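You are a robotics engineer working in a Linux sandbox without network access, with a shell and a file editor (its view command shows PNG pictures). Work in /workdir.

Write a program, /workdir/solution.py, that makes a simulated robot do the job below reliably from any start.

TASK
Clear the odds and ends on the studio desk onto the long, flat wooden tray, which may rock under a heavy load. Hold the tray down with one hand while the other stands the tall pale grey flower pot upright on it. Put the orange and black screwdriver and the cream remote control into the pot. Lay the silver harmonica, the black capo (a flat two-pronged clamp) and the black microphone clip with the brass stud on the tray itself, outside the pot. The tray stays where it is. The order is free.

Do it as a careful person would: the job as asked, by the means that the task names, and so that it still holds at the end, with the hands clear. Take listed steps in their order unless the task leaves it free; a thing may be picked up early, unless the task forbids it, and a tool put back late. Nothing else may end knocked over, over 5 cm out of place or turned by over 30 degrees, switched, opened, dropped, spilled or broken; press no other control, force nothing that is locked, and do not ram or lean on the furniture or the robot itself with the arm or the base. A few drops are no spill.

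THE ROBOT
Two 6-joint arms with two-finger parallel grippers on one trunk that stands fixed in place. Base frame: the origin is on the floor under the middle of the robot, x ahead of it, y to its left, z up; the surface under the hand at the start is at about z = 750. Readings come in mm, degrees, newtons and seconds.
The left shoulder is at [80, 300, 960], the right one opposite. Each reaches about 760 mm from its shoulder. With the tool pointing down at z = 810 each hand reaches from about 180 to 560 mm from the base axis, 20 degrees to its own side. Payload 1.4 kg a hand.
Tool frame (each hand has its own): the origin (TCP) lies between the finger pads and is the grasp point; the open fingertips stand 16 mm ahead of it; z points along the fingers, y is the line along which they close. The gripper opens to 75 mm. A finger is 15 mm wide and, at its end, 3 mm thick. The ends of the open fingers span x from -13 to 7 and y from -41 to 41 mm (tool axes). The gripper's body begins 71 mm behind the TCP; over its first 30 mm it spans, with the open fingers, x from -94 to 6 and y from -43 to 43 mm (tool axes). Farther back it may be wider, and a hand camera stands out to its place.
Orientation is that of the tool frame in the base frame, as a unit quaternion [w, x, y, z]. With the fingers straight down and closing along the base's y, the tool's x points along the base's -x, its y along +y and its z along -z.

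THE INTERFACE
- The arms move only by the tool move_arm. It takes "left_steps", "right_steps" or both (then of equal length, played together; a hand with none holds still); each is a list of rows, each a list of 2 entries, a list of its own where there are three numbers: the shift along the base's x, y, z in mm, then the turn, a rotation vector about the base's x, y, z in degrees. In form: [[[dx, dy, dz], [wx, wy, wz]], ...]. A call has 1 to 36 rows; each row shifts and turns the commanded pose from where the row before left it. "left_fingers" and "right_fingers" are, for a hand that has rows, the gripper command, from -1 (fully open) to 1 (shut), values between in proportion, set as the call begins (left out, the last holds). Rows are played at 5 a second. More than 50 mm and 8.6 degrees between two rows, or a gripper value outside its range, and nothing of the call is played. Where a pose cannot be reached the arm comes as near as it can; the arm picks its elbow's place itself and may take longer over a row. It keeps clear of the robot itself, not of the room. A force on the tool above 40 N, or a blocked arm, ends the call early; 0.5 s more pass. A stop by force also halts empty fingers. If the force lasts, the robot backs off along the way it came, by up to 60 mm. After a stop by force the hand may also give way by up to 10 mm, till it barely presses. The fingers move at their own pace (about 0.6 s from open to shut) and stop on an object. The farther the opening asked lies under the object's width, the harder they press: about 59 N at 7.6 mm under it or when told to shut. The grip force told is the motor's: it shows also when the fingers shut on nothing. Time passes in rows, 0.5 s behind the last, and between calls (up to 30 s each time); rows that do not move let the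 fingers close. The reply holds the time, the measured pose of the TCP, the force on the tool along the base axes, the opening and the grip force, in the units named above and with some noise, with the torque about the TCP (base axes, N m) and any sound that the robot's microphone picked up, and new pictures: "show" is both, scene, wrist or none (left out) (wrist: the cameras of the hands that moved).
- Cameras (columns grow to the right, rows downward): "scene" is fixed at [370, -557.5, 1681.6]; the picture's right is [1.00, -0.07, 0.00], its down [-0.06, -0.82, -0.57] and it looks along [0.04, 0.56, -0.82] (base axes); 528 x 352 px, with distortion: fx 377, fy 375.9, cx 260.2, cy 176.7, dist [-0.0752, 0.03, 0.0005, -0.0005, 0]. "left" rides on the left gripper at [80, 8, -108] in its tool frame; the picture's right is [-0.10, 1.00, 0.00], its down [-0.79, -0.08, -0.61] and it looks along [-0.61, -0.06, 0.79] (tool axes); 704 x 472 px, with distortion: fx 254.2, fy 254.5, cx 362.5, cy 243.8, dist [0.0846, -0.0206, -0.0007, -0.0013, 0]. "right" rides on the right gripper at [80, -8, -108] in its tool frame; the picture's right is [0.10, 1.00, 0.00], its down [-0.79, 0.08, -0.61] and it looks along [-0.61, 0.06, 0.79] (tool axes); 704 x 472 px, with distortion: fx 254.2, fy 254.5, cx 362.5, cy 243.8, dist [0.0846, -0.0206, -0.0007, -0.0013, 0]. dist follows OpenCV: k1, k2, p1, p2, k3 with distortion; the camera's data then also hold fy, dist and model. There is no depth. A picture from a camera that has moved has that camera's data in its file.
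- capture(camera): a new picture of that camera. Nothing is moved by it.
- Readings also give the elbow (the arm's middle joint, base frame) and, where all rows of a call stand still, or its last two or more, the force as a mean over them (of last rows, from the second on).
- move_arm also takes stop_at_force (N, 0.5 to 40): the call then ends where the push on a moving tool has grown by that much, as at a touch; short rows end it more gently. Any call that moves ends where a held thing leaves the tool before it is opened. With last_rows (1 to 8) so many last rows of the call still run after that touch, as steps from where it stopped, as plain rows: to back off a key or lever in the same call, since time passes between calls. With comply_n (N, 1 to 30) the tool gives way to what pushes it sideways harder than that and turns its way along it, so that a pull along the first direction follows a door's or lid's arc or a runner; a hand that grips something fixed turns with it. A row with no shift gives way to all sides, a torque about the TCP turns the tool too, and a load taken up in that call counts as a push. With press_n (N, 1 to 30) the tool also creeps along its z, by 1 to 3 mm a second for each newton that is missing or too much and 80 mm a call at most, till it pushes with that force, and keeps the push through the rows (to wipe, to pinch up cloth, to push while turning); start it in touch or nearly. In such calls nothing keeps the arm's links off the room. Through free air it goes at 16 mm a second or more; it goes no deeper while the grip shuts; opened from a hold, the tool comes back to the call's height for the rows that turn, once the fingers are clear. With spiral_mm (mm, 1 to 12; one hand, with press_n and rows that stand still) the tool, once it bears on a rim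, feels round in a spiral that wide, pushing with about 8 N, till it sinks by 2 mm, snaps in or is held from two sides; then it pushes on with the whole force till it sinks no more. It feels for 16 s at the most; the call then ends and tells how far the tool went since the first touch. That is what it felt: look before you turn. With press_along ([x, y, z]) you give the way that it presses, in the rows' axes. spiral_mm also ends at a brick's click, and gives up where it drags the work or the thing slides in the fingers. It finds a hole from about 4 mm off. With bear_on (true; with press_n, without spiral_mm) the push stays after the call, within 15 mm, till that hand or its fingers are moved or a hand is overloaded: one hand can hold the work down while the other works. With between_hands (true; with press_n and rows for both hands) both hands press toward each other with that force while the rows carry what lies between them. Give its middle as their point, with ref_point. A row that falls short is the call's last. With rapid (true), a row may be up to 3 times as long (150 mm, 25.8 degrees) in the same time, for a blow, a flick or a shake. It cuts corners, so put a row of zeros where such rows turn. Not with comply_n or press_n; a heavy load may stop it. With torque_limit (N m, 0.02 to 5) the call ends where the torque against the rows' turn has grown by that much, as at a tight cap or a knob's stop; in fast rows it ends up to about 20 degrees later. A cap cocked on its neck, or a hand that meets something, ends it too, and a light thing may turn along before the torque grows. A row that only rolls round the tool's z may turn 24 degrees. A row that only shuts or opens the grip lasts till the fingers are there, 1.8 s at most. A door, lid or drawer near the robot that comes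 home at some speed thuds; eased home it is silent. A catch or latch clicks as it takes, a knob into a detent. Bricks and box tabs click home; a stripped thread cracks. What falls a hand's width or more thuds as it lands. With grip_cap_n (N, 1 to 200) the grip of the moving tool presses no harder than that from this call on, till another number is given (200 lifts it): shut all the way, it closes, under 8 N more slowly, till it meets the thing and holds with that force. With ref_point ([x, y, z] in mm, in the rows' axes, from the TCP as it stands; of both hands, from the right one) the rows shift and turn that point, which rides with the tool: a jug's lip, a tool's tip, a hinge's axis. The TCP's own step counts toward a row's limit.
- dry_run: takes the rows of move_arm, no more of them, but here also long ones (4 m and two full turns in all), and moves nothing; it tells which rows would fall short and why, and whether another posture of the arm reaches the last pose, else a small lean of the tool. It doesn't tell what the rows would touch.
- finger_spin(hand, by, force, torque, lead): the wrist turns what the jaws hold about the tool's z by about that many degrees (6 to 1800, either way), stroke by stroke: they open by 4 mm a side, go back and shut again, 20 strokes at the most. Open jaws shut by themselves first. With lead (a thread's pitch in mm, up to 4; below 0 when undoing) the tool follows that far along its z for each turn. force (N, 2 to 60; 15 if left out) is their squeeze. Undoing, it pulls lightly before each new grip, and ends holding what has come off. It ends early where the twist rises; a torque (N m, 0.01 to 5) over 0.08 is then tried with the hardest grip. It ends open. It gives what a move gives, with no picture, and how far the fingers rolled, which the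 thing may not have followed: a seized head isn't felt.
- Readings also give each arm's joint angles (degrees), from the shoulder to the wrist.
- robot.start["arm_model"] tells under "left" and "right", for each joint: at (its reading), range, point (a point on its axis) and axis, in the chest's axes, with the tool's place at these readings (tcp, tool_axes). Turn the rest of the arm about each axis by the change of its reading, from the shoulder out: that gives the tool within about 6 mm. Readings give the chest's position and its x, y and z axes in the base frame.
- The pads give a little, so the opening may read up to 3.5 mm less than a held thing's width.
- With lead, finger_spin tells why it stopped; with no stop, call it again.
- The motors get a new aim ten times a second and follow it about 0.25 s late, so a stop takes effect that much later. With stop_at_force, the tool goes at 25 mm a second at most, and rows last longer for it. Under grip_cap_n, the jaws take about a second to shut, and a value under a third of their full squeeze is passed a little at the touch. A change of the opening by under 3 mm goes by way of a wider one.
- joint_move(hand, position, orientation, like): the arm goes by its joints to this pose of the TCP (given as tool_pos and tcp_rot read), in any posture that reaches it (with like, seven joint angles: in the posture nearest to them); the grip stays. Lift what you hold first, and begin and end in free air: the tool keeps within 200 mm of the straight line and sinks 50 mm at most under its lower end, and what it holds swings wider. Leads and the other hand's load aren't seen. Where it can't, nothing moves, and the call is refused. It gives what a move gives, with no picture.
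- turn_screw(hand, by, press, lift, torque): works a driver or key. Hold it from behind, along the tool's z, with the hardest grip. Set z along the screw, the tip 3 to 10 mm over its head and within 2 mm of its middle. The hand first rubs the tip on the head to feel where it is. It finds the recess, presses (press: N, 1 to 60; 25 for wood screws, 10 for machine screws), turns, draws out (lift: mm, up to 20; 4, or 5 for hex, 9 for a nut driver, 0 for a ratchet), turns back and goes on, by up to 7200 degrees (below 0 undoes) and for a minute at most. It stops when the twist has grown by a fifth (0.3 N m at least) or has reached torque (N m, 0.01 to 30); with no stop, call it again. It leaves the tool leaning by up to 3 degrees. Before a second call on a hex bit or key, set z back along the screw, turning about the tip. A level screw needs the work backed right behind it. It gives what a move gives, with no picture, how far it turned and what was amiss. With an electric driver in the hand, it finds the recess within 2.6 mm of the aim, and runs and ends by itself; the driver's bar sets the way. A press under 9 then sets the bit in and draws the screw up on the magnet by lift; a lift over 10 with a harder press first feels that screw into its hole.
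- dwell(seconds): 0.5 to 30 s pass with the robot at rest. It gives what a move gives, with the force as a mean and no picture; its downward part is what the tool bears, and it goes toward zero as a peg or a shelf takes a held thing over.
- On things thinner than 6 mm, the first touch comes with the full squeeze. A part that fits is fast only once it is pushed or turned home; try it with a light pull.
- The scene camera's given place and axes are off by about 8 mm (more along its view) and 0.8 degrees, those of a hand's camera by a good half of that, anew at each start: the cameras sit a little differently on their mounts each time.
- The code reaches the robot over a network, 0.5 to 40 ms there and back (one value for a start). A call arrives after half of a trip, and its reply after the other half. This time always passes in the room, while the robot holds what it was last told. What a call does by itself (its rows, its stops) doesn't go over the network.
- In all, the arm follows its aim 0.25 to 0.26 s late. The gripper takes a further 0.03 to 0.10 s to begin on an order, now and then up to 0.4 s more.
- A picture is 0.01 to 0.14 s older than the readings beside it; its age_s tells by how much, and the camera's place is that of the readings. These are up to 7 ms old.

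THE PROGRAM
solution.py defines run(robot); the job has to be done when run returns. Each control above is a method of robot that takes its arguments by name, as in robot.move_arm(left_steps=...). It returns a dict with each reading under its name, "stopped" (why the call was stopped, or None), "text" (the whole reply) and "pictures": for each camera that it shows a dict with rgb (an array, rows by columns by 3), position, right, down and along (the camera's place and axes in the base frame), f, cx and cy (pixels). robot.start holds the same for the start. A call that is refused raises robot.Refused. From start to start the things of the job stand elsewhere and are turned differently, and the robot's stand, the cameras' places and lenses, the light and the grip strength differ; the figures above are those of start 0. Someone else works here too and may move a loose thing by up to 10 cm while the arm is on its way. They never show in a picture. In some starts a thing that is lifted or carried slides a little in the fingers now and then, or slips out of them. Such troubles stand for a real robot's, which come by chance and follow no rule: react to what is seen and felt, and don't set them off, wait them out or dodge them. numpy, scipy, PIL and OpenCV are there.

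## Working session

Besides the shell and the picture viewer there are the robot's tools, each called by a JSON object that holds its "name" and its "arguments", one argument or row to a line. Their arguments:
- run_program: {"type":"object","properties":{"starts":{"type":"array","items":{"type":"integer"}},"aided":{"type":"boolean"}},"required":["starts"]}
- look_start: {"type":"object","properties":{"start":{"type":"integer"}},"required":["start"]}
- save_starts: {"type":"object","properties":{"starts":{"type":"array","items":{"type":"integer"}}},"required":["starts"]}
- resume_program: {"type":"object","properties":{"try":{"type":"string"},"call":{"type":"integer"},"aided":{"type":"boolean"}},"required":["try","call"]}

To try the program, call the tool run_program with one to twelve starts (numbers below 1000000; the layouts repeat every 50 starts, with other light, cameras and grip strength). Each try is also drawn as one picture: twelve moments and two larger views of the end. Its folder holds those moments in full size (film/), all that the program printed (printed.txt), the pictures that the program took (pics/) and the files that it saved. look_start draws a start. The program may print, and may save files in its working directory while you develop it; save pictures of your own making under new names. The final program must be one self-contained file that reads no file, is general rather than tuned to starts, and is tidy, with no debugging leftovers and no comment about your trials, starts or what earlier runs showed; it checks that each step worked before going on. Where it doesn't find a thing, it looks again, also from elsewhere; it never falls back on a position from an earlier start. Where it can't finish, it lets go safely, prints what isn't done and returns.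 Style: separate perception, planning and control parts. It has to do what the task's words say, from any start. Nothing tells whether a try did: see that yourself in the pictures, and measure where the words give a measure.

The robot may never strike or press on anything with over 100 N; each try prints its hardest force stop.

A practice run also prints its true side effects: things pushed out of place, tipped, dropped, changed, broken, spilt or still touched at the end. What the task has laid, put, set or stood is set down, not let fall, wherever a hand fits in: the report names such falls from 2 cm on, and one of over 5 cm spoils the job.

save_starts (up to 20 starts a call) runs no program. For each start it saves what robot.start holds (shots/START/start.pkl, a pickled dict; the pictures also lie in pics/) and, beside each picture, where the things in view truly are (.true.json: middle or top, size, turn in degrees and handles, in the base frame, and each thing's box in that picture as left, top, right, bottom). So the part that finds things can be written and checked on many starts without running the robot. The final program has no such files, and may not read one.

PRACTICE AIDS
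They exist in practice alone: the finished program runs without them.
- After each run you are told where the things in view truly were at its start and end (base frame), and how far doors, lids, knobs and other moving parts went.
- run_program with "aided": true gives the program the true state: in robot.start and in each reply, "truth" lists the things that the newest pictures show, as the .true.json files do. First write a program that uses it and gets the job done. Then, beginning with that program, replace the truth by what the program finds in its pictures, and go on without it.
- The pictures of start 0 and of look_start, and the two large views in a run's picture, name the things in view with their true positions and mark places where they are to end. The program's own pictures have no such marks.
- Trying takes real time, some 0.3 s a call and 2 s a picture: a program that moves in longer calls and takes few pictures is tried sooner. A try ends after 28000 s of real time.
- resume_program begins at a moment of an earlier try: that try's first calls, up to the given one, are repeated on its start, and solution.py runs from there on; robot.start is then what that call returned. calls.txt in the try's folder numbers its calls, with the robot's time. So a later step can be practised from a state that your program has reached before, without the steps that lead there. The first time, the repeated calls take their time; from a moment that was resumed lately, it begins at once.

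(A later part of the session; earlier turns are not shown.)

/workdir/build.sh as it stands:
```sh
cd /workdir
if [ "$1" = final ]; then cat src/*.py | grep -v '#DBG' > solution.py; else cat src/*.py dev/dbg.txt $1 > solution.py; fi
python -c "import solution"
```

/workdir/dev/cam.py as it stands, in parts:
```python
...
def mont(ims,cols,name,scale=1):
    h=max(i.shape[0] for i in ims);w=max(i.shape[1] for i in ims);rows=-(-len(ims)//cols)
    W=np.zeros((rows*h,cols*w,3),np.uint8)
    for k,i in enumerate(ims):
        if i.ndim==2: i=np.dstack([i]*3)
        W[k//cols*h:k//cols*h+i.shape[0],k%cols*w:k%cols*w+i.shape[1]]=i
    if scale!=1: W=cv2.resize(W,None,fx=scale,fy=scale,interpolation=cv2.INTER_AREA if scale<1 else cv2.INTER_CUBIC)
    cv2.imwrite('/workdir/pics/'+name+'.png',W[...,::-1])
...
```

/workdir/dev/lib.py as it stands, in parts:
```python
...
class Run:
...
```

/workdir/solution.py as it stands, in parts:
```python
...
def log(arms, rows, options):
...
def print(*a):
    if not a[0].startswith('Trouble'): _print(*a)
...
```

```bash
cd /workdir && sh s.sh 038; sh build.sh final
```

```text
== 038_start73
 flow:.75 scre:.77 remo:.91 harm:.81 capo:.79 micr:.75 <pot place 30 11>
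 micr c5.2 l1/73[-110 -1 8.] micr:.97 micr:.96 <drop 1 9 [58. 238. 65.]> <S> micr:.89
 micr c5.7 l1/73[-100 -1 8.] micr:.92 micr:.91 <drop 1 9 [45. 232. 66.]> <S> micr:.93
 micr c6.5 l4/52[-100 -1 8.] micr:.98 micr:.97 micr:.99
 harm c3.6 l0/48[-180 11 8.] harm:.72
 harm c3.3 l0/48[-180 11 8.] harm:.98 harm:.97 <drop 1 5 [-8. 243. 62.]> <S> harm:.92
 harm c6.8 l0/48[-180 11 8.] harm:.82 harm:.78 PK[-1,3,0]t6 <drop 1 4 [-9. 230. 64.]> <S> harm:.90
 harm c6.5 l0/48[-180 11 8.] harm:.81 harm:.79(1,-5) PK[0,3,1]t8 PK[0,6,1]t8 harm:.85
 capo c7.0 l1/62[160 -1 8.] capo:.96(0,-4) capo:.95 <drop 4 10 [80. -83. 54.]> <S> capo:.75t14
 capo c9.7 r0/75[160 -1 8.] capo:.91t14 capo:.91t14 <drop 1 7 [30. -92. 69.]> <S> capo:.84
 capo c4.8 r1/62[160 -1 8.] capo:.91 capo:.91 capo:.89 <pot place 30 11>
 flow c.9 r8/40[30 26 8.] flow:.76(1,-5) flow:.77(0,-6) <drop 2 10 [77. -113. 218.]> <S> flow:.43t4 flow:.60(4,-4)t4 scre:.90 remo:.01(4,-6) harm:.91 capo:.82(2,-4) micr:.89(2,-4) <pot place 30 11>
 flow c.4 r9/40[30 26 8.] flow:.73(7,-0)t4 flow:.72(5,0)t4 PK[-4,6,2]t1 <drop 1 8 [60. -107. 220.]> <S> flow:.56(2,-12)t4 <pot place 30 12>
 flow c1.1 r8/40[30 26 8.] flow:.69(7,-3)t4
 flow c.7 r9/40[30 26 8.] flow:.72(7,1)t4 flow:.69(9,2)t4 PK[-5,4,9]t2 PK[-2,5,9]t-1 flow:.84(5,-4)
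 remo c1.4 r0/54[41 17 9.] remo:.06(2,-5) remo:.04(2,-6) PK[-2,6,-4]t1 <drop 19 34 [67. -178. 153.]> <S> remo:.92t5
 remo c46.2 r0/54[41 16 152.] remo:.02(-3,-6)t5 remo:.01(-5,-7)t5 PK[7,7,3]t0 <drop 9 20 [120. -144. 197.]> <#330 heard=thud> <S> remo:.85t7
 remo c38.8 r0/54[41 18 143.] remo:.71(4,4)t7
 remo c46.4 r0/54[41 16 152.] remo:.24(-1,6)t7 <S> remo:.88(2,-6)t7
 remo c39.3 r0/54[41 18 143.] <#349 stopped in row 3 (right hand): the force on the tool passed its limit > <a move was stopped in row 3 (right hand): the force on the tool passed its limit a> <#350 stopped in row 5 (right hand): the force on the tool passed its limit > <a move was stopped in row 5 (right hand): the force on the tool passed its limit a>
 remo c39.3 r0/54[41 18 143.] remo:.56(6,6)t7
 remo c46.5 r0/54[41 16 152.] remo:.27(184,29)t7 <S> remo:.89(2,-6)t7
 remo c39.5 r0/54[41 18 143.] remo:.01t7 remo:.86(-7,-6)t7 PK[4,6,0]t0 <inpot 0.0000 0.0752>
 scre c1.0 l0/54[40 39 122.] scre:.98 scre:.99 <drop 13 33 [131. 162. 172.]> <S> scre:.85(5,-5)t101
 scre c3.3 l0/46[41 39 122.] scre:.91t101 scre:.91(5,-2)t101 PK[-5,2,-3]t100 <drop 15 29 [97. 122. 285.]> <S> scre:.90t2
 scre c1.0 l0/54[40 39 122.] scre:.94t2 scre:.95t2 <#440 touch> <#441 touch> <#442 touch> PK[-16,3,-2]t-6 <inpot 0.0826 0.1369> flow:.88(6,-4) harm:.96 micr:.94 capo:.92
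== 038_start74
 flow:.75 scre:.70 remo:.82 harm:.71 capo:.73 micr:.68 <pot place 30 8>
 harm c5.6 l0/48[-120 11 8.] harm:.93 harm:.93 <drop 11 17 [9. 167. 66.]> <S> harm:.91
 harm c4.4 l0/48[-120 11 8.] harm:.93 harm:.91 <drop 1 6 [10. 161. 68.]> <S> harm:.88
 harm c4.8 l0/48[-110 11 8.] harm:.91 harm:.88 harm:.92
 micr c3.8 l0/70[-180 -1 8.] micr:.89 micr:.88 <drop 5 10 [78. 224. 74.]> <S> micr:.81
 micr c2.8 l0/70[-180 -1 8.] micr:.92 micr:.91 <drop 1 6 [77. 238. 65.]> <S> micr:.83
 micr c3.9 l1/73[-180 -1 8.] micr:.91 micr:.90 micr:.93
 capo c1.5 r3/24[160 -1 8.] capo:.79 capo:.78 PK[0,-2,0]t7 <drop 4 12 [61. -61. 64.]> <S> capo:.75(-4,1)t14
 capo c7.9 r0/75[160 -1 8.] capo:.86(-5,-0)t14 capo:.87(-4,0)t14 <drop 2 8 [30. -77. 72.]> <S> capo:.82
 capo c5.2 r1/62[170 -13 8.] capo:.84 capo:.85 capo:.79 <pot place 30 9>
 flow c.9 r8/40[30 26 8.] flow:.79 flow:.81 <drop 3 10 [62. -98. 219.]> <S> flow:.51(-5,12)t4 <pot place 30 8>
 flow c.5 r9/40[30 26 8.] flow:.71(5,6)t4
 flow c.7 r9/40[30 26 8.] flow:.71(4,4)t4 flow:.69(5,8)t4 PK[-1,-6,13]t2 <drop 1 8 [56. -104. 217.]> <S> flow:.51(-6,11)t4 <pot place 30 9>
 flow c.7 r9/40[30 26 8.] flow:.69(5,8)t4
 flow c.9 r8/40[30 26 8.] flow:.65(9,13)t4 flow:.68(9,9)t4 PK[-2,-7,7]t1 PK[-1,-7,8]t-1 flow:.79
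 remo c9.8 r0/54[47 14 9.] remo:.00 remo:.00 <drop 14 32 [19. -199. 99.]> <S> ... <the remote control is nowhere to be seen> <S> ... <the remote control is nowhere to be seen> <S> ... <the remote control is nowhere to be seen> <S> ... <the remote control is nowhere to be seen>
 scre c.7 l0/54[60 34 118.] scre:.93 scre:.91 <drop 9 37 [107. 214. 83.]> <S> scre:.86
 scre c7.0 l2/48[63 37 139.] scre:.92 scre:.92 <drop 2 33 [108. 133. 62.]> <S> scre:.83t22
 scre c3.1 l0/54[55 29 121.] scre:.91t22 scre:.89t22 PK[0,-2,-4]t20 <inpot 0.0474 0.0384> flow:.80 harm:.96 micr:.94 capo:.87(-5,1)
== 038_start75
 flow:.76 scre:.75 remo:.84 harm:.74 capo:.77 micr:.81 <pot place 30 5>
 micr c5.1 l1/73[-110 -1 8.] micr:.92 micr:.92 <drop 2 8 [14. 229. 68.]> <S> micr:.91t15
 micr c3.7 l0/70[-110 -1 8.] micr:.91t15 micr:.89(-0,-5)t15 <drop 3 7 [11. 186. 71.]> <S> micr:.94
 micr c4.1 l0/70[-110 -1 8.] micr:.81 micr:.96
 micr c3.5 l0/70[-110 -1 8.] micr:.92 micr:.92 micr:.94
 harm c4.3 l0/48[-180 11 8.] harm:.86 harm:.85 <drop 5 11 [16. 237. 71.]> <S> harm:.88
 harm c3.3 l0/48[-180 11 8.] harm:.90 harm:.90 <drop 3 5 [13. 215. 65.]> <S> harm:.94
 harm c3.0 l0/48[-180 11 8.] harm:.94 harm:.93 harm:.90
 capo c8.7 r0/75[160 -1 8.] capo:.82 capo:.82 <drop 2 9 [53. -68. 61.]> <S> capo:.75(-4,1)t15
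 capo c7.8 l1/62[160 11 8.] capo:.89t15 capo:.88(-4,-2)t15 <drop 2 9 [67. -53. 63.]> <S> capo:.84
 capo c4.8 r1/62[160 -1 8.] capo:.93 capo:.92 capo:.92 <pot place 30 5>
 flow c.0 r9/40[30 26 8.] flow:.81 flow:.84 PK[-4,12,0]t1 <drop 4 11 [47. -122. 216.]> <S> flow:.52(-1,4)t5 <pot place 30 6>
 flow c.2 r10/40[30 26 8.] flow:.74(14,1)t5
 flow c.0 r9/40[30 26 8.] flow:.76(11,1)t5 flow:.76(11,1)t5 PK[-7,16,4]t1 <drop 1 7 [44. -99. 209.]> <S> flow:.49(-4,7)t5 <pot place 30 6>
 flow c.2 r10/40[30 26 8.] flow:.76(12,1)t5
 flow c.2 r10/40[30 26 8.] flow:.76(10,-1)t5 flow:.72(16,-1)t5 PK[-3,-13,7]t2 PK[-1,-9,14]t-3 flow:.93
 remo c5.1 r0/54[52 42 94.] remo:.04 remo:.03 PK[0,6,-5]t1 <drop 23 41 [92. -215. 124.]> <#308 heard=thud> <S> remo:.96
 remo c62.1 r2/48[53 17 132.] remo:.02 remo:.01 <drop 8 22 [133. -171. 179.]> <S> remo:.98
 remo c16.0 r1/54[53 22 107.] remo:.04 remo:.05 <inpot 0.0000 0.0771>
 scre c.9 l0/54[59 35 122.] scre:.96 scre:.96 <drop 1 36 [126. 167. 64.]> <S> scre:.92
 scre c2.2 l0/54[52 30 127.] scre:.96 scre:.96 <drop 6 34 [109. 211. 72.]> <S> scre:.93
 scre c6.1 l1/39[69 37 127.] scre:.95 scre:.96 <#416 touch> PK[-8,3,-6]t-1 <inpot 0.0564 0.1572> flow:.62 harm:.99 micr:.94 capo:.88
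```

```bash
cd /workdir && grep -nE "^#(34[0-9]|35[0-3]) " -A1 runs/038_start73/notes.txt | cut -c1-260 | head -50; grep -n "TROUBLE drop 14" -A14 runs/038_start74/notes.txt | cut -c1-200; cat dev/pv.py
```

```text
591:TROUBLE drop 14 32 [  19. -199.   99.]
592-  #302 t625 r n17  [ 473.6 -212.6  849.7] F [4.5, 0.2, -1.5] w 33.0 58.8  
593-      err [1.5 0.2 0.5] 0.1
594-  #303 t626 r n2 {'fingers': -0.56} [ 482.4 -205.8  883. ] F [0.8, -1.0, -0.3] w 59.2 0.0  
595-      err [-1.2 -0.5  1.6] 0.1
596-  #304 t627 r n1 {'fingers': 1.0} [ 482.2 -206.   881.7] F [4.78, 1.47, -0.09] w 0.0 44.0  
597-TROUBLE the remote control slipped out of the fingers
598-  #305 t629 r n4  [ 481.6 -205.9  922.8] F [-0.4, -0.4, -3.3] w 0.0 44.3  
599-      err [-0.6  0.1  1.2] 0.3
600-  #306 t632 r n12  [ 282.4 -290.   961.2] F [5.4, 1.1, 2.8] w 0.0 43.9  
601-      err [ 2.4 -0.   1.2] 0.7
602-  #307 t634 r n5 {'fingers': -1.0} [ 280.9 -289.6  960.9] F [-2.11, -0.13, -1.3] w 74.5 0.1  
603-  #308 t635 l n1  [281.1 290.  964.9] F [0.25, 0.08, -0.16] w 75.0 0.0 pic 
604-  #309 t636 r n1  [ 281.  -289.6  960.9] F [-1.8, 0.04, -0.96] w 74.5 0.1 pic 
605-search remote control
"""run call_hand ... : montage of a run's own pictures"""
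import sys,glob; sys.path.insert(0,'/workdir/dev')
import cv2,numpy as np
from cam import mont
d=glob.glob('/workdir/runs/'+sys.argv[1]+'*')[0];ims=[]
for a in sys.argv[2:]:
    f=glob.glob(f'{d}/pics/{int(a[:-1]):03d}_{a[-1]}*.png')[0]
    im=cv2.imread(f)[:400,:,::-1].copy(); im=np.uint8(255*(im/255.)**.75); cv2.putText(im,a,(5,390),0,.9,(255,255,0),2); ims.append(im)
mont(ims,3,'a',.72)
```

```bash
cd /workdir && grep -nE "#(34[4-9]|35[0-3]) " -A1 runs/038_start73/notes.txt | cut -c1-330 | head -40; grep -n "^search remote" -A22 runs/038_start74/notes.txt | head -24| cut -c1-200; ls runs/038_start74/pics | grep png | awk -F_ '$1>305 && $1<325' | tr '\n' ' '; ls runs/038_start73/pics | grep png | awk -F_ '$1>330 && $1<356' | tr '\n' ' '
```

```text
692:  #344 t719 r n12  [ 516.2 -146.   911. ] F [-2.7, -0.8, -1.9] w 54.2 0.1  
693-      err [ 2.  -0.9  4.9] 1.2
694:  #345 t720 r n5 {'fingers': -1.0} [ 516.  -146.8  911.5] F [-0.26, 0.35, -2.02] w 75.0 0.0  
695:  #346 t722 r n1  [ 516.  -146.8  911.6] F [0.44, 0.6, -1.71] w 75.0 0.2 pic 
696-   fits [(array([ 521., -120.]), -174, 0.76), (array([ 446., -295.]), -77, 0.16), (array([ 484., -260.]), -180, 0.17)]
--
699:  #347 t724 r n5 {'fingers': -0.44} [ 516.1 -146.7  911.9] F [1.78, 0.64, -0.85] w 54.0 0.1  
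700:  #348 t728 r n12  [ 562.6 -114.7  825.4] F [-10.88, -4.37, -0.72] w 54.0 0.1 pic 
701-      err [-2.1  1.3  0.7] 0.8
702:  #349 t729 l n1  [282.  290.6 965. ] F [0.1, 0.19, -0.17] w 74.9 0.0 pic stopped in row 3 (right hand): the force on the tool passed its limit at 40 N (the readings are from after the
703-TROUBLE a move was stopped in row 3 (right hand): the force on the tool passed its limit at 40 N (the readings are from after the stop)
704:  #350 t731 r n7  [ 526.8 -127.5  806.6] F [-4.6, -2.6, -4.3] w 54.0 0.2  stopped in row 5 (right hand): the force on the tool passed its limit at 40 N (the readings are from after the
705-TROUBLE a move was stopped in row 5 (right hand): the force on the tool passed its limit at 40 N (the readings are from after the stop)
706:  #351 t735 r n18  [ 292.5 -286.7  981.6] F [4.1, 0.9, 2.9] w 54.0 0.1  
707-      err [12.5  3.3 21.6] 4.2
708:  #352 t736 r n5 {'fingers': -1.0} [ 293.1 -286.4  982.3] F [2.67, 0.39, 2.38] w 75.0 0.0  
709:  #353 t738 l n1  [282.  290.6 965. ] F [-0.08, -0.09, 0.29] w 74.9 0.1 pic 
710-  #354 t739 r n1  [ 293.  -286.4  982.1] F [2.38, 0.12, 2.32] w 75.0 0.0 pic 
605:search remote control
606-  #310 t640 r n11  [ 467.3 -210.5  909.8] F [-8.1, -0.9, -2.2] w 74.5 0.1  
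607-      err [-0.2  0.7  0.4] 0.4
608-  #311 t641 r n1  [ 467.4 -210.5  909.8] F [-6.83, -1.59, -1.26] w 74.5 0.1 pic 
609-   fits [(array([536., -67.]), 44, 0.0), (array([ 472., -280.]), 13, 0.16), (array([ 549., -299.]), -1, 0.16), (array([ 583., -323.]), -63, 0.13)]
610-   seen remote control [ 549.  -298.8  750. ] -1 q0.16 off [ 86.5 -38.2   0. ] -44 tilt 90 @ 311
611-  #312 t645 r n12  [ 470.9 -167.1  902.6] F [-8.4, -0.9, -1.1] w 74.5 0.2  
612-      err [-0.9 -1.3 -2.1] 0.4
613-  #313 t646 r n1  [ 471.2 -167.   902.9] F [-2.54, 0.02, -1.44] w 74.5 0.0 pic 
614-   fits [(array([ 547., -302.]), 180, 0.14), (array([ 583., -119.]), -169, 0.04), (array([ 468., -281.]), -167, 0.18)]
615-   seen remote control [ 468.1 -280.7  750. ] -167 q0.24 off [  5.6 -20.1   0. ] -30 tilt 90 @ 313
616-  #314 t650 r n11  [ 464.5 -299.7  911.4] F [-11.1, 0.8, -2.2] w 74.5 0.1  
617-      err [-0.4  1.3  1.7] 0.4
618-  #315 t651 r n1  [ 464.7 -300.5  911.7] F [-7.01, 0.2, -1.4] w 74.5 0.1 pic 
619-   fits [(array([ 484., -297.]), 173, 0.11), (array([ 489., -390.]), -2, 0.23), (array([ 486., -380.]), 164, 0.1), (array([ 549., -303.]), 180, 0.11)]
620-   seen remote control [ 489.5 -389.9  750. ] -2 q0.23 off [  27.  -129.3    0. ] -44 tilt 90 @ 315
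621-  #316 t655 r n11  [ 281.4 -289.9  960.1] F [5.1, -0.9, 2.1] w 74.5 0.0  
622-      err [1.4 0.1 0.1] 0.2
623-  #317 t658 l n10  [446.1 278.1 910.3] F [-9.8, -0.1, -2.3] w 75.0 0.0  
624-      err [-0.8 -0.7  0.7] 0.2
625-  #318 t659 l n1  [446.3 278.3 910.3] F [-6.24, 0.61, -1.19] w 75.0 0.0 pic 
626-   fits [(array([463., 326.]), -3, 0.22), (array([429., 366.]), -92, 0.19), (array([433., 449.]), -90, 0.17), (array([461., 364.]), 90, 0.04)]
627-   seen remote control [462.8 326.4 750. ] -3 q0.22 off [  0.3 587.    0. ] -45 tilt 90 @ 318
--
312_right.png 318_right.png 336_right.png 337_left.png 338_right.png 339_left.png 340_right.png 344_right.png 345_left.png 346_right.png 352_right.png 
```

```bash
cd /workdir/dev && cat > t7.py <<'E'
from lib import *
R=Run('038_start73')
for n in range(344,356):
    r=R.L[n];T={t['name']:t for t in r.get('truth',[])}
    print(n,r['time_s'],r['right_tool_pos'],r['right_joint angles'],r['right_ft_force'],[ (k[:4],np.round(T[k]['centre']).tolist()) for k in ('flower pot','keyboard tray','remote control') if k in T],list(r.get('pictures') or ()))
print(R.L[349]['text'][:900]); print(R.L[350]['text'][:600])
ims=[np.uint8(255*(R.L[n]['pictures'][h]['rgb']/255.)**.7) for n,h in ((346,'right'),(348,'right'),(349,'left'))]
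del R
R=Run('038_start74');ims.append(np.uint8(255*(R.L[311]['pictures']['right']['rgb']/255.)**.7))
mont(ims,2,'a',.9)
E
python t7.py
```

```text
344 718.8 [531.6, -127.6, 919.4] [11.4, 48.4, 0.0, 53.0, 65.3, 75.6, 54.5] [-2.7, -0.8, -1.9] [('flow', [452.0, -3.0, 851.0]), ('keyb', [444.0, 34.0, 757.0]), ('remo', [536.0, -104.0, 762.0])] []
345 720.5 [531.4, -128.5, 919.9] [11.2, 48.4, 0.0, 53.1, 65.5, 75.4, 54.6] [-0.3, 0.3, -1.0] [('flow', [452.0, -3.0, 851.0]), ('keyb', [444.0, 34.0, 757.0]), ('remo', [536.0, -104.0, 762.0])] []
346 721.7 [531.5, -128.5, 920.0] [11.2, 48.3, 0.0, 53.1, 65.5, 75.4, 54.6] [1.1, -0.1, -2.4] [('flow', [452.0, -3.0, 851.0]), ('keyb', [444.0, 34.0, 757.0]), ('remo', [536.0, -104.0, 762.0])] ['right']
347 724.3 [531.6, -128.4, 920.3] [11.2, 48.3, 0.0, 53.0, 65.5, 75.4, 54.6] [3.3, 0.8, -1.1] [('flow', [452.0, -3.0, 851.0]), ('keyb', [444.0, 34.0, 757.0]), ('remo', [536.0, -104.0, 762.0])] []
348 728.1 [576.9, -90.8, 834.1] [20.9, 70.2, 0.0, 27.8, 63.1, 90.6, 16.8] [-18.4, -6.5, -2.6] [('flow', [452.0, -3.0, 851.0]), ('keyb', [444.0, 34.0, 757.0]), ('remo', [536.0, -104.0, 762.0])] ['right']
349 729.2 [560.7, -96.8, 809.0] [20.9, 70.9, 0.0, 31.6, 63.2, 90.5, 16.8] [12.8, 4.6, 0.3] [('flow', [452.0, -3.0, 851.0]), ('keyb', [444.0, 34.0, 757.0]), ('remo', [536.0, -104.0, 762.0])] ['left']
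350 730.6 [541.1, -104.3, 811.3] [20.9, 71.9, 0.0, 28.9, 70.1, 90.4, 16.8] [-4.6, -2.6, -4.3] [('flow', [452.0, -3.0, 851.0]), ('keyb', [444.0, 34.0, 757.0]), ('remo', [536.0, -104.0, 762.0])] []
351 734.8 [310.8, -274.0, 980.1] [3.3, -2.9, 0.0, 106.6, 67.7, 87.6, 5.7] [4.1, 0.9, 2.9] [('flow', [452.0, -3.0, 851.0]), ('keyb', [444.0, 34.0, 757.0]), ('remo', [536.0, -104.0, 762.0])] []
352 736.5 [311.4, -273.6, 980.8] [3.4, -2.8, 0.0, 106.4, 67.7, 87.7, 5.8] [2.7, 0.5, 2.6] [('flow', [452.0, -3.0, 851.0]), ('keyb', [444.0, 34.0, 757.0]), ('remo', [536.0, -104.0, 762.0])] []
353 737.7 [311.4, -273.6, 980.7] [3.4, -2.8, 0.0, 106.4, 67.7, 87.7, 5.8] [3.0, 1.6, 2.4] [('flow', [452.0, -3.0, 851.0]), ('keyb', [444.0, 34.0, 757.0]), ('remo', [536.0, -104.0, 762.0])] ['left']
354 738.9 [311.3, -273.6, 980.6] [3.4, -2.8, 0.0, 106.4, 67.7, 87.7, 5.8] [1.7, -0.1, 2.1] [('flow', [452.0, -3.0, 851.0]), ('keyb', [444.0, 34.0, 757.0]), ('remo', [536.0, -104.0, 762.0])] ['right']
355 741.3 [311.2, -273.8, 980.5] [3.4, -2.8, 0.0, 106.4, 67.7, 87.7, 5.7] [1.4, 0.3, 1.3] [('flow', [452.0, -3.0, 851.0]), ('keyb', [444.0, 34.0, 757.0]), ('remo', [536.0, -104.0, 762.0])] []
time_s: 729.2
left_tool_pos: [285.8, 298.9, 961.5]
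left_tcp_rot: [0.016, 0.012, 1.0, 0.006]
left_ft_force: [0.0, -0.7, 0.5]
left_mean force: [0.1, 0.19, -0.17]
left_wrist_torque: [0.0, 0.01, 0.02]
left_width: 74.9
left_grasp_force: 0.0
left_joint angles: [0.9, -2.0, 0.0, 110.5, 69.7, 90.7, -0.4]
left_elbow: [71.7, 300.9, 1225.2]
right_tool_pos: [560.7, -96.8, 809.0]
right_tcp_rot: [0.119, -0.034, 0.992, 0.036]
right_ft_force: [12.8, 4.6, 0.3]
right_mean force: [-28.25, -10.87, -4.56]
right_wrist_torque: [-0.02, 0.07, 0.0]
right_width: 54.0
right_grasp_force: 0.0
right_joint angles: [20.9, 70.9, 0.0, 31.6, 63.2, 90.5, 16.8]
right_elbow: [310.8, -205.8, 1046.1]
left joints allow a turn about the tool's z of: [120.0, -120.0]
chest position: [-0.1, -0.0, 960.0]
chest axes: [[1.0, 0.0, 0.0], [0.0, 1.0, 0.0], [0.0, 0.0, 1.0]]
stops so far: 1, the hardest at 40 N
stopped in row 3 (right hand): 
time_s: 730.6
left_tool_pos: [285.8, 298.9, 961.5]
left_tcp_rot: [0.016, 0.012, 1.0, 0.006]
left_ft_force: [0.0, -0.6, 0.0]
left_wrist_torque: [-0.02, 0.01, -0.01]
left_width: 74.9
left_grasp_force: 0.2
left_joint angles: [1.0, -2.0, 0.0, 110.5, 69.7, 90.7, -0.4]
left_elbow: [71.7, 300.9, 1225.2]
right_tool_pos: [541.1, -104.3, 811.3]
right_tcp_rot: [0.077, -0.034, 0.996, 0.022]
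right_ft_force: [-4.6, -2.6, -4.3]
right_wrist_torque: [-0.04, 0.03, 0.03]
right_width: 54.0
right_grasp_force: 0.2
right_joint angles: [20.9, 71.9, 0.0, 28.9, 70.1, 90.4, 16.8]
right_elbow: [311.1, -202.1, 1043.5]
rig
```

View /workdir/pics/a.png

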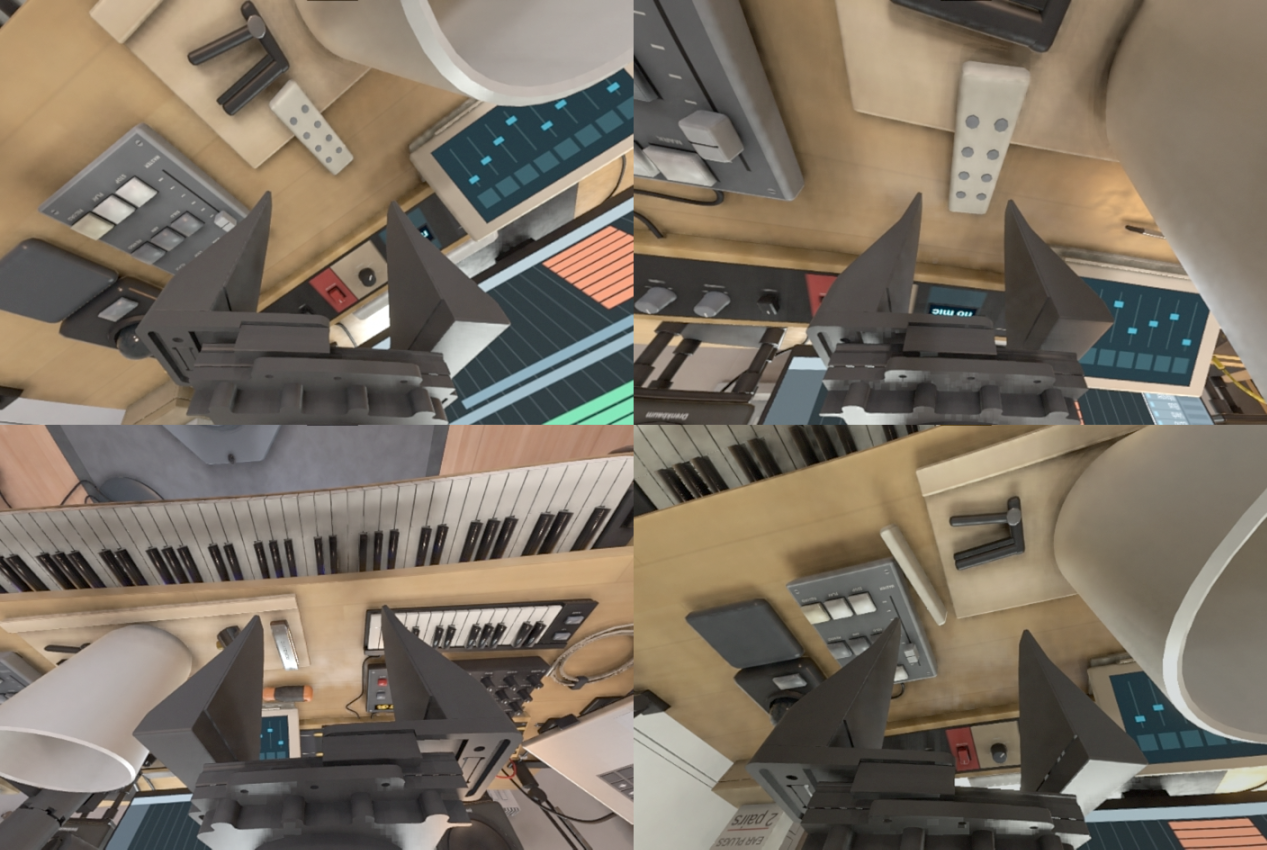

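```bash
cd /workdir && cat src/a_shapes.py; sed -n 1,252p src/c_perception.py
```

```text
# =============================================================================
# The things: convex coloured parts in a frame on the surface that they lie on
# =============================================================================

def block(xs, ys, zs):
    return lattice(xs, ys, zs)


def ring(radius, z, count=48):
    angles = np.arange(count) * 2 * np.pi / count
    return np.c_[radius * np.cos(angles), radius * np.sin(angles), np.full(count, z)]


def rod(a, b, radius, end_radius=None):
    tip_over = Rotation.align_vectors([np.subtract(b, a)], [UP])[0]
    return np.vstack([tip_over.apply(ring(radius, 0, 12)) + a, tip_over.apply(ring(end_radius or radius, 0, 12)) + b])


def trough(x, radius, half_length):
    """The slats of a round trough that lies along y, open at the top."""
    rim = [(x + r * np.sin(a), radius - r * np.cos(a)) for a in np.radians(np.linspace(-135, 135, 10))
           for r in (radius + 0.7, radius - 2.5)]
    return [np.array([(u, y, z) for u, z in rim[i:i + 4] for y in (-half_length, half_length)])
            for i in range(0, len(rim) - 2, 2)]


@dataclass(eq=False)
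class Grip:
    """A place where a thing can be pinched."""
    at: tuple               # the point between the pads
    across: float           # direction in which the fingers close
    width: float
    openings: tuple         # the most forgiving one first
    bite: tuple             # how far the fingertips must, and should, reach past that point
    most_roll: int = 0      # how far the line between the fingertips may slope
    cost: float = 0.0
    lean: float = 0.0       # how far the pinched faces lean in the direction in which the fingers close
    thinner: float = 5.0    # how much thinner the thing may turn out there


@dataclass(eq=False)
class Shape:
    name: str
    parts: list             # colour and corner points of each
    grips: list = field(default_factory=list)

    def __post_init__(self):
        self.points = np.vstack([points for _, points in self.parts])
        self.height = self.points[:, 2].max()
        self.radius = np.hypot(*self.points[:, :2].T).max()
        self.outline = self.points[ConvexHull(self.points[:, :2]).vertices] * [1, 1, 0]
        self.faces = [np.unique(ConvexHull(points).equations.round(4), axis=0) for _, points in self.parts]


TRAY_BED, TRAY_STRIP = 8.0, 14.0
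BED_LOW, BED_HIGH = np.array([-220, -53]), np.array([220, 75])
TRAY = Shape("tray", [("tray", block([-220, 220], [-75, 75], [0, TRAY_BED])),
                      ("tray", block([-220, 220], [-75, -53], [0, TRAY_STRIP]))])

POT_HEIGHT, POT_WALL, POT_FLOOR = 185.0, 6.0, 9.0
POT_LEVELS, POT_RADII = [0, 25, 100, POT_HEIGHT], [52, 62, 67, 73]
POT = Shape("flower pot", [("pale", np.vstack([ring(r, z, 20) for r, z in zip(POT_RADII, POT_LEVELS)]))],
            [Grip(turn(bearing * UP) @ (68.5, 0, POT_HEIGHT - 24), bearing, 7, (40,), (10, 10), lean=4)
             for bearing in range(0, 360, 20)])
# The space over the pot that the screwdriver's handle may stand in.
POT_CROWN = Shape("crown", [("orange", np.vstack([ring(75, POT_HEIGHT, 12), ring(90, POT_HEIGHT + 55, 12)]))])

SCREWDRIVER = Shape("screwdriver",
                    [("silver", rod((0, 0, 15), (50, 0, 14.5), 3)),
                     ("silver", rod((50, 0, 14.5), (100, 0, 14), 3)),
                     ("orange", np.vstack([rod((-103, 0, 16), (-98, 0, 16), 8, 15),
                                           rod((-98, 0, 16), (-88, 0, 16), 15, 16.5)])),
                     ("orange", rod((-24, 0, 15), (-1, 0, 15), 14.5)),
                     ("black", np.vstack([rod((-88, 0, 16), (-55, 0, 16), 16.5),
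                                          rod((-55, 0, 16), (-25, 0, 15), 16.5, 13.5)]))],
                    [Grip((-68, 0, 16), 90, 32, (54, 46, 40), (5, 12), 25),
                     Grip((-42, 0, 15.5), 90, 30, (50, 39), (5, 12), 25),
                     Grip((-14, 0, 15), 90, 28, (48, 37), (5, 12), 25)])

REMOTE = Shape("remote control", [("cream", block([-55, 0, 55], [-17, 17], [1, 10]))],
               [Grip((x, 0, 5.5), 90, 33.5, (54, 48, 43), (4, 5.5)) for x in (-40, 40, 0)])

# The harmonica may also come to lie on its narrow side.
HARMONICA = Shape("harmonica", [("silver", np.vstack([block([-51, 0, 51], [-14, 14], [6, 15]),
                                                      block([-49, 49], [-11, 11], [1, 20])]))],
                  [Grip((x, 0, 10.5), 90, 27, (48, 42, 37), (3, 8), 10, abs(x) / 15, thinner=11)
                   for x in (0, -15, 15, -30, 30)])

CLIP = Shape("microphone clip",
             [("brass", rod((10, 0, 11.5), (26, 0, 11.5), 7))] + [("black", slat) for slat in trough(-8.5, 17, 27.5)],
             [Grip((0, 0, 15), 0, 51, (70, 63), (3, 9), 15),
              Grip((6, 0, 15), 90, 55, (73, 66), (3, 10), 15, 1.0),
              Grip((-23, 0, 15), 90, 55, (73, 66), (3, 10), 15, 2.5),
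              Grip((-8.5, -19, 17), 0, 34, (52, 45), (5, 10), 20, 2.0),
              Grip((-8.5, 19, 17), 0, 34, (52, 45), (5, 10), 20, 2.0)])

CAPO = Shape("capo",
             [("black", block([-34.8, -25], [-22.5, 26], [3, 10])),
              ("black", block([-25, 36.3], [10, 26], [2, 11])),
              ("black", flat_pose(-30, -7, 0, -14).apply(block([0, 62], [-4, 4], [3, 10]))),
              ("silver", rod((-30, -7, 11), (-30, -7, 12), 6.5))],
             [Grip((-2, -18, 6), 0, 65.5, (75,), (4, 6), 5, 0.5),
              Grip((-3, 4, 6), 90, 44, (62, 56), (3, 6), 5),
              Grip((14, 18, 6), 90, 16, (30,), (3, 6), 10, 1.0),
              Grip((8, -16.5, 6), 76, 8, (24,), (0.5, 6), 20, 3.0)])

FOR_TRAY, FOR_POT = (HARMONICA, CLIP, CAPO), (REMOTE, SCREWDRIVER)
THINGS = (*FOR_TRAY, POT, *FOR_POT)


# =============================================================================
# Perception
# =============================================================================

# Lightness, warmth and redness, counted from the desk's: middle and spread.
COLOURS = {"desk": ((-0.05, 0.0, 0.005), (0.32, 0.08, 0.03)),
           "tray": ((0.36, -0.255, 0.07), (0.16, 0.05, 0.025)),
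           "shade": ((-0.8, -0.08, 0.035), (0.22, 0.07, 0.028)),
           "black": ((-1.15, -0.3, 0.12), (0.42, 0.22, 0.06)),
           "orange": ((-0.1, 0.5, 0.16), (0.35, 0.2, 0.06)),
           "brass": ((-0.2, 0.4, -0.28), (0.4, 0.3, 0.1)),
           "cream": ((0.35, -0.47, 0.085), (0.22, 0.06, 0.025)),
           "silver": ((-0.15, -0.44, 0.11), (0.5, 0.11, 0.03)),
           "pale": ((0.1, -0.42, 0.115), (0.3, 0.15, 0.03))}
WOODS = ("desk", "tray")
# Dark brown is the desk in deep shade, or a black thing that mirrors it.
IN_SHADE = {"desk": 0.9, "wood": 0.6, "black": 0.5, "silver": 0.1}
ANY_COLOUR = 2.0
DEEPEST_SHADOW = 0.9
NO_MATCH, LEAST_MATCH, SURE_MATCH = 0.2, 0.45, 0.5
CLEAR_GAIN = 1.24       # how many times better the pot must fit with a lean for the lean to be believed
EXPECTATION = 0.13      # what a match gains by being where the thing is thought to be
FINGER_ROOM = 8.0       # how far beyond a leaning thing its slope is taken to meet the desk


def desk_tones(view):
    pixels = view.project(Grid(*WORK_AREA, 5).points(DESK_Z))
    return sample(view.tone, pixels)[sample(view.clear, pixels) > 0.99]


class Palette:
    """Tells colours apart whatever a camera's cast and a picture's exposure are, with the desk as the measure."""

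    def __init__(self, views):
        self.desk = {}
        for hand in HANDS:
            tones = np.vstack([desk_tones(v) for v in views if v.hand == hand])
            tones = tones[tones[:, 0] > np.median(tones[:, 0]) - 0.2]
            self.desk[hand] = np.median(tones[abs(tones[:, 1] - np.percentile(tones[:, 1], 80)) < 0.1], 0)

    def label(self, view):
        """Gives the view, for each colour, how sure each pixel is to have it rather than that of the wood."""
        desk = self.desk[view.hand].copy()
        tones = desk_tones(view)
        tones = tones[(abs(tones - desk) < (0.7, 0.08, 0.08)).all(1)]
        if len(tones) > 50:
            desk[0] = np.median(tones[:, 0])
        odds = {}
        for colour, (middle, spread) in COLOURS.items():
            off = (view.tone - np.float32(desk + middle)) / np.float32(spread)
            odds[colour] = (1 + (off * off).sum(2) / 5) ** -4 / np.float32(np.prod(spread))
        light = view.tone[..., 0]
        for colour in WOODS:
            odds[colour] *= np.clip((light - np.float32(desk[0] - DEEPEST_SHADOW)) / 0.4, 0, 1) ** 3
        for colour in ("black", "silver"):
            odds[colour] += 20 * np.clip((np.float32(desk[0] - 0.7) - light) / 0.4, 0, 1)
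        pale, shade = odds.pop("pale"), odds.pop("shade")
        wood, everything = odds["desk"] + odds["tray"], sum(odds.values()) + ANY_COLOUR
        sure = {colour: own / (everything if colour in WOODS else own + wood + ANY_COLOUR)
                for colour, own in odds.items()}
        sure["wood"] = wood / everything
        for colour, share in IN_SHADE.items():
            sure[colour] += (share - sure[colour]) * shade / (shade + everything)
        roughness = cv2.GaussianBlur(abs(light - cv2.GaussianBlur(light, (0, 0), 3)), (0, 0), 3)
        sure["pale"] = pale / (pale + odds["desk"] + odds["black"] + ANY_COLOUR)
        sure["smooth"] = sure["pale"] / (1 + (roughness / 0.04) ** 4)
        view.colours = {colour: np.uint8(255 * values + 0.5) for colour, values in sure.items()}
        return view


def sharpness(view, points):
    """How finely, and how squarely from above, a view shows level places."""
    offsets = view.camera.p - points
    return 1e5 * np.maximum(offsets[..., 2], 0) ** 2 / (offsets * offsets).sum(-1) ** 2


def paint(image, corners, value):
    """Fills the convex hull of (column, row) corners."""
    cv2.fillConvexPoly(image, cv2.convexHull(np.rint(corners * 16).astype(np.int32)), value, cv2.LINE_8, 4)


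def surroundings(covered, cell):
    """The band round a covered area."""
    distance = cv2.distanceTransform(np.uint8(~covered), cv2.DIST_L2, 3) * cell
    return (distance > 2.5) & (distance < 9)


def footprint(shape, pose, grid, eye=None, level=0.0):
    """Number (from 1) of the part that covers each cell on a level, seen from an eye or else from high above."""
    eye = pose.p + 1e6 * UP if eye is None else eye
    parts = [pose.apply(points) for _, points in shape.parts]
    labels = np.zeros(grid.shape, np.uint8)
    for i in np.argsort([-np.linalg.norm(points.mean(0) - eye) for points in parts]):
        paint(labels, ((cast(parts[i], eye, level)[:, :2] - grid.low) / grid.cell)[:, ::-1], int(i) + 1)
    return labels


def silhouette(view, shape, pose):
    """Mask of the pixels that a thing covers in a view, and a few more."""
    mask = np.zeros(view.clear.shape, np.uint8)
    for _, points in shape.parts:
        inside = np.vstack([points, (points + points.mean(0)) / 2])
        pixels = view.project(pose.apply(inside))
        if (pixels[:, 0] > -900).sum() > 2:
            paint(mask, pixels[pixels[:, 0] > -900], 1)
    return cv2.dilate(mask, np.ones((7, 7), np.uint8))


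def cast(points, eye, z):
    """Where the lines from an eye through points meet a level."""
    return eye + (points - eye) * (z - eye[2]) / np.minimum(points[:, 2:] - eye[2], -5)


def plan_view(masks, grid, z, colours):
    """Maps of colours on a level, from the masked pixels of all views together, and how well each cell was seen."""
    points = grid.points(z)
    sums, seen = {colour: np.zeros(grid.shape, np.float32) for colour in colours}, np.full(grid.shape, 1e-3)
    for view, mask in masks.items():
        pixels = view.project(points)
        weight = sample(mask, pixels) * sharpness(view, points) ** 2
        seen += weight
        for colour in colours:
            sums[colour] += weight * view.colour(colour, pixels)
    return {colour: np.float32(total / seen) for colour, total in sums.items()}, seen


def likely_poses(shape, views, grid, allowed, count, around="wood"):
    """The best places (x, y, yaw) for a shape's footprint on the colour maps."""
    names = np.array([""] + [colour for colour, _ in shape.parts])
    maps, _ = plan_view({v: v.clear for v in views}, grid, DESK_Z + shape.height / 2, {around, *names[1:]})
    for colour, values in maps.items():
        values[~allowed] = 0.7 if colour == around else 0.2
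    half = np.ceil((shape.radius + 10) / grid.cell) * grid.cell
    patch = Grid((-half, -half), (half + 1, half + 1), grid.cell)
    best, yaws = np.zeros(grid.shape), np.zeros(grid.shape)
    for yaw in np.arange(-180, 180, min(12, 300 / shape.radius)):
        painted = names[footprint(shape, flat_pose(0, 0, 0, yaw), patch)]
        masks = {colour: np.float32(painted == colour) for colour in set(names[1:])}
        inside = (sum(cv2.filter2D(maps[colour], -1, mask / mask.sum() ** 0.5) for colour, mask in masks.items())
                  / sum(mask.sum() ** 0.5 for mask in masks.values()))
        band = np.float32(surroundings(painted != "", grid.cell))
        score = inside * cv2.filter2D(maps[around], -1, band / band.sum()) * allowed
        yaws[score > best], best = yaw, np.maximum(best, score)
    peaks = np.argwhere((best == ndimage.maximum_filter(best, int(40 / grid.cell))) & (best > 0.15))
    peaks = sorted(map(tuple, peaks), key=lambda cell: -best[cell])[:count]
    return [(*grid.xy[cell], yaws[cell]) for cell in peaks]


def climb(score, start, steps, strides):
    """Pattern search for the highest score: up to so many strides with these steps, then with ever finer ones."""
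    best, top = np.array(start, float), score(np.array(start, float))
    moves = np.diag(steps)[np.nonzero(steps)]
    for size in (1, 0.5, 0.25, 0.125):
        for _ in range(strides):
            before = top
            for step in np.vstack([moves, -moves]) * size:
                value = score(best + step)
                if value > top:
                    best, top = best + step, value
            if top == before:
                break
    return best, top


def resting_pose(shape, tray, x, y, yaw, bias=0.0):
    """How a thing lies at a place: on the desk, on the tray, or leaning on the tray's edge.

    Near the places where it would tip from one to the other, a bias above zero decides for leaning.
    """
    flat = flat_pose(x, y, DESK_Z, yaw)
    underside = tray.local(flat.apply(shape.points[shape.points[:, 2] < 5]))[:, :2]
    beyond, bias = abs(underside.mean(0)) - BED_HIGH, np.clip(bias, -6, 6)
    if beyond.max() < -bias:
        return flat.shifted(TRAY_BED * UP)
    if (abs(underside) - BED_HIGH).max(1).min() > bias / 2 - 4:
        return flat
    axis = beyond.argmax()
    outward = tray.R[:, axis] * np.sign(underside[0, axis])
    foot = abs(underside[:, axis]).max() + FINGER_ROOM
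    slope = TRAY_BED / max(foot - BED_HIGH[axis], 25)
    rise = slope * (foot - (flat.p - tray.p) @ outward)
    return Pose(flat.p + rise * UP, turn(np.degrees(slope) * np.cross(UP, outward)) @ flat.R)


class Patch:
    """What one view shows round a thing's place, laid out on the surface under it."""

    def __init__(self, view, shape, pose):
        self.shape, self.eye, self.level = shape, view.camera.p, pose.p[2]
        outline = cast(pose.apply(shape.points), self.eye, self.level)[:, :2]
        self.grid = Grid(outline.min(0) - 20, outline.max(0) + 20, 0.6)
        pixels = view.project(self.grid.points(self.level))
        self.weight = sample(view.of_desk, pixels) * np.float32(sharpness(view, pose.p))
        names = ["wood"] + [colour for colour, _ in shape.parts]
        colours = list(dict.fromkeys(names))
        self.colour_of_part = np.array([colours.index(name) for name in names])
        self.maps = np.array([self.weight * view.colour(colour, pixels) for colour in colours])

    def painted(self, pose):
        return self.colour_of_part[footprint(self.shape, pose, self.grid, self.eye, self.level)]

    def agreement(self, pose):
        return np.take_along_axis(self.maps, self.painted(pose)[None], 0).sum()

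    def tally(self, pose, lenient):
        """Agreeing and seen area of the band round the thing, and of each of its colours.

        The band should show wood.  If lenient, other colours count nearly as much, and even the thing's
        main colour counts a little, since glare and neighbours may share it.
        """
        labels, maps = self.painted(pose), list(self.maps)
        areas = [surroundings(labels > 0, self.grid.cell)] + [labels == n for n in range(1, len(maps))]
        if lenient:
            main = maps[1 + np.argmax([area.sum() for area in areas[1:]])]
            maps[0] = np.maximum(maps[0], 0.75 * self.weight - 0.4 * main)
        return np.array([[agreeing[area].sum(), self.weight[area].sum()] for agreeing, area in zip(maps, areas)])


def visibility(view, shape, pose):
    return sample(view.of_desk, view.project(pose.apply(shape.points))).mean()


def shows_well(view, shape, pose):
    if shape is POT:
        return sample(view.clear, view.project(pose.p + ring(POT_RADII[-1], POT_HEIGHT))).mean() > 0.4
    return visibility(view, shape, pose) > 0.9 and sharpness(view, pose.p) > 0.7


def fit_thing(shape, pose, tray, views, strides=6, expected=False):
    """The pose near a guess at which a lying thing best fits the views, and how well it does (0 to 1).

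    Where the thing is expected, the fit keeps close to the guess and is judged leniently.
    """
    worth = {v: visibility(v, shape, pose) ** 2 * sharpness(v, pose.p) for v in views}
    patches = [Patch(v, shape, pose) for v in sorted(views, key=worth.get)[-4:]
               if worth[v] > max(0.04, 0.15 * max(worth.values()))]
    if not patches:
        return pose, 0.0

    def score(x):
        trial, straying = resting_pose(shape, tray, *x), (x - guess)[[0, 1, 3]]
        return sum(patch.agreement(trial) for patch in patches) - pull * straying @ straying

    guess = np.array([*pose.p[:2], pose.yaw, 6 if pose.tilt > 1 else -6])
    pull = 8e-4 * expected * sum(patch.weight[patch.painted(pose) > 0].sum() for patch in patches)
    best, _ = climb(score, guess, (3, 3, 240 / shape.radius, 12), strides)
    best = resting_pose(shape, tray, *best)
    agreeing, seen = (sum(patch.tally(best, expected) for patch in patches) + (0, 1e-6)).T
    shown = min(1.0, 2 * max(visibility(v, shape, best) for v in views))
    shares = np.maximum(agreeing / seen, 0.05)
```

```bash
cd /workdir/dev && cat > t8.py <<'E'
import glob,pickle,numpy as np
rows=[]
for d in sorted(glob.glob('/workdir/runs/03[2-8]*'))+sorted(glob.glob('/workdir/runs/027*')):
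    try: L=pickle.load(open(d+'/log.pkl','rb'))['log']
    except Exception as e: continue
    own=[(r[h+'_joint angles'][3],np.linalg.norm(r[h+'_ft_force'])) for r in L for h in ('left','right')]
    rows+=own;print(d[14:],min(own)[0],round(max(f for _,f in own)),end='; ');del L
rows=np.array(rows);print()
for a in (20,28,30,32,34,36,38,40,45,50,60):
    m=(rows[:,0]>=a)&(rows[:,0]<a+(8 if a==20 else 2))
    if m.any(): print(a,m.sum(),rows[m,1].mean().round(1),rows[m,1].max().round(1))
E
python t8.py; grep -n "def postures" -A14 ../src/b_calib.py
```

```text
032_start37 28.2 14; 032_start39 37.2 17; 032_start89 40.4 13; 033_start62 17.3 14; 033_start63 46.1 13; 033_start64 20.9 18; 033_start65 31.5 17; 034_start62 26.3 15; 034_start66 45.5 16; 035_start112 31.9 14; 035_start67 40.6 16; 035_start68 34.6 14; 036_start117 39.1 17; 036_start118 39.9 23; 036_start162 39.4 18; 037_start107 18.8 20; 037_start116 38.2 15; 037_start167 40.2 14; 037_start70 37.5 22; 038_start73 26.1 20; 038_start74 26.9 15; 038_start75 35.2 15; 027_start60 34.5 15; 027_start61 28.0 21; 027_start71 24.9 16; 027_start79 27.7 19; 
20 15 8.4 19.7
28 11 6.8 14.1
30 6 8.1 13.6
32 7 6.4 12.8
34 17 8.3 15.4
36 34 6.8 16.5
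38 73 6.3 15.0
40 124 7.2 16.5
45 230 6.8 18.7
50 226 6.4 17.2
60 282 6.3 13.5
121:    def postures(self, poses):
122-        """True joint angles for true poses, and whether the arm reaches each with ease."""
123-        return self.chain.solve(poses, self.LIMIT_MARGIN, self.errors[:6])
124-
125-    def readings_for(self, poses):
126-        """What the motors read when the tool truly is at each of these poses."""
127-        angles, _ = self.chain.solve(poses, offsets=self.errors[:6])
128-        return [self.chain.pose(q - self.bending(q) @ self.errors[:10]) @ self.chain.pose(q).inverse() @ t
129-                for q, t in zip(angles, poses)]
130-
131-    def camera_slopes(self, view):
132-        """How the camera's place and turn (radians) change with the errors and with the joints' play."""
133-        _, R, points, axes = (part[0] for part in self.chain.forward(view.angles))
134-        joints = np.radians(np.vstack([np.cross(axes, view.camera.p - points).T, axes.T]))
135-        mount = np.block([[R, np.zeros((3, 3))], [np.zeros((3, 3)), np.radians(R)]])
```

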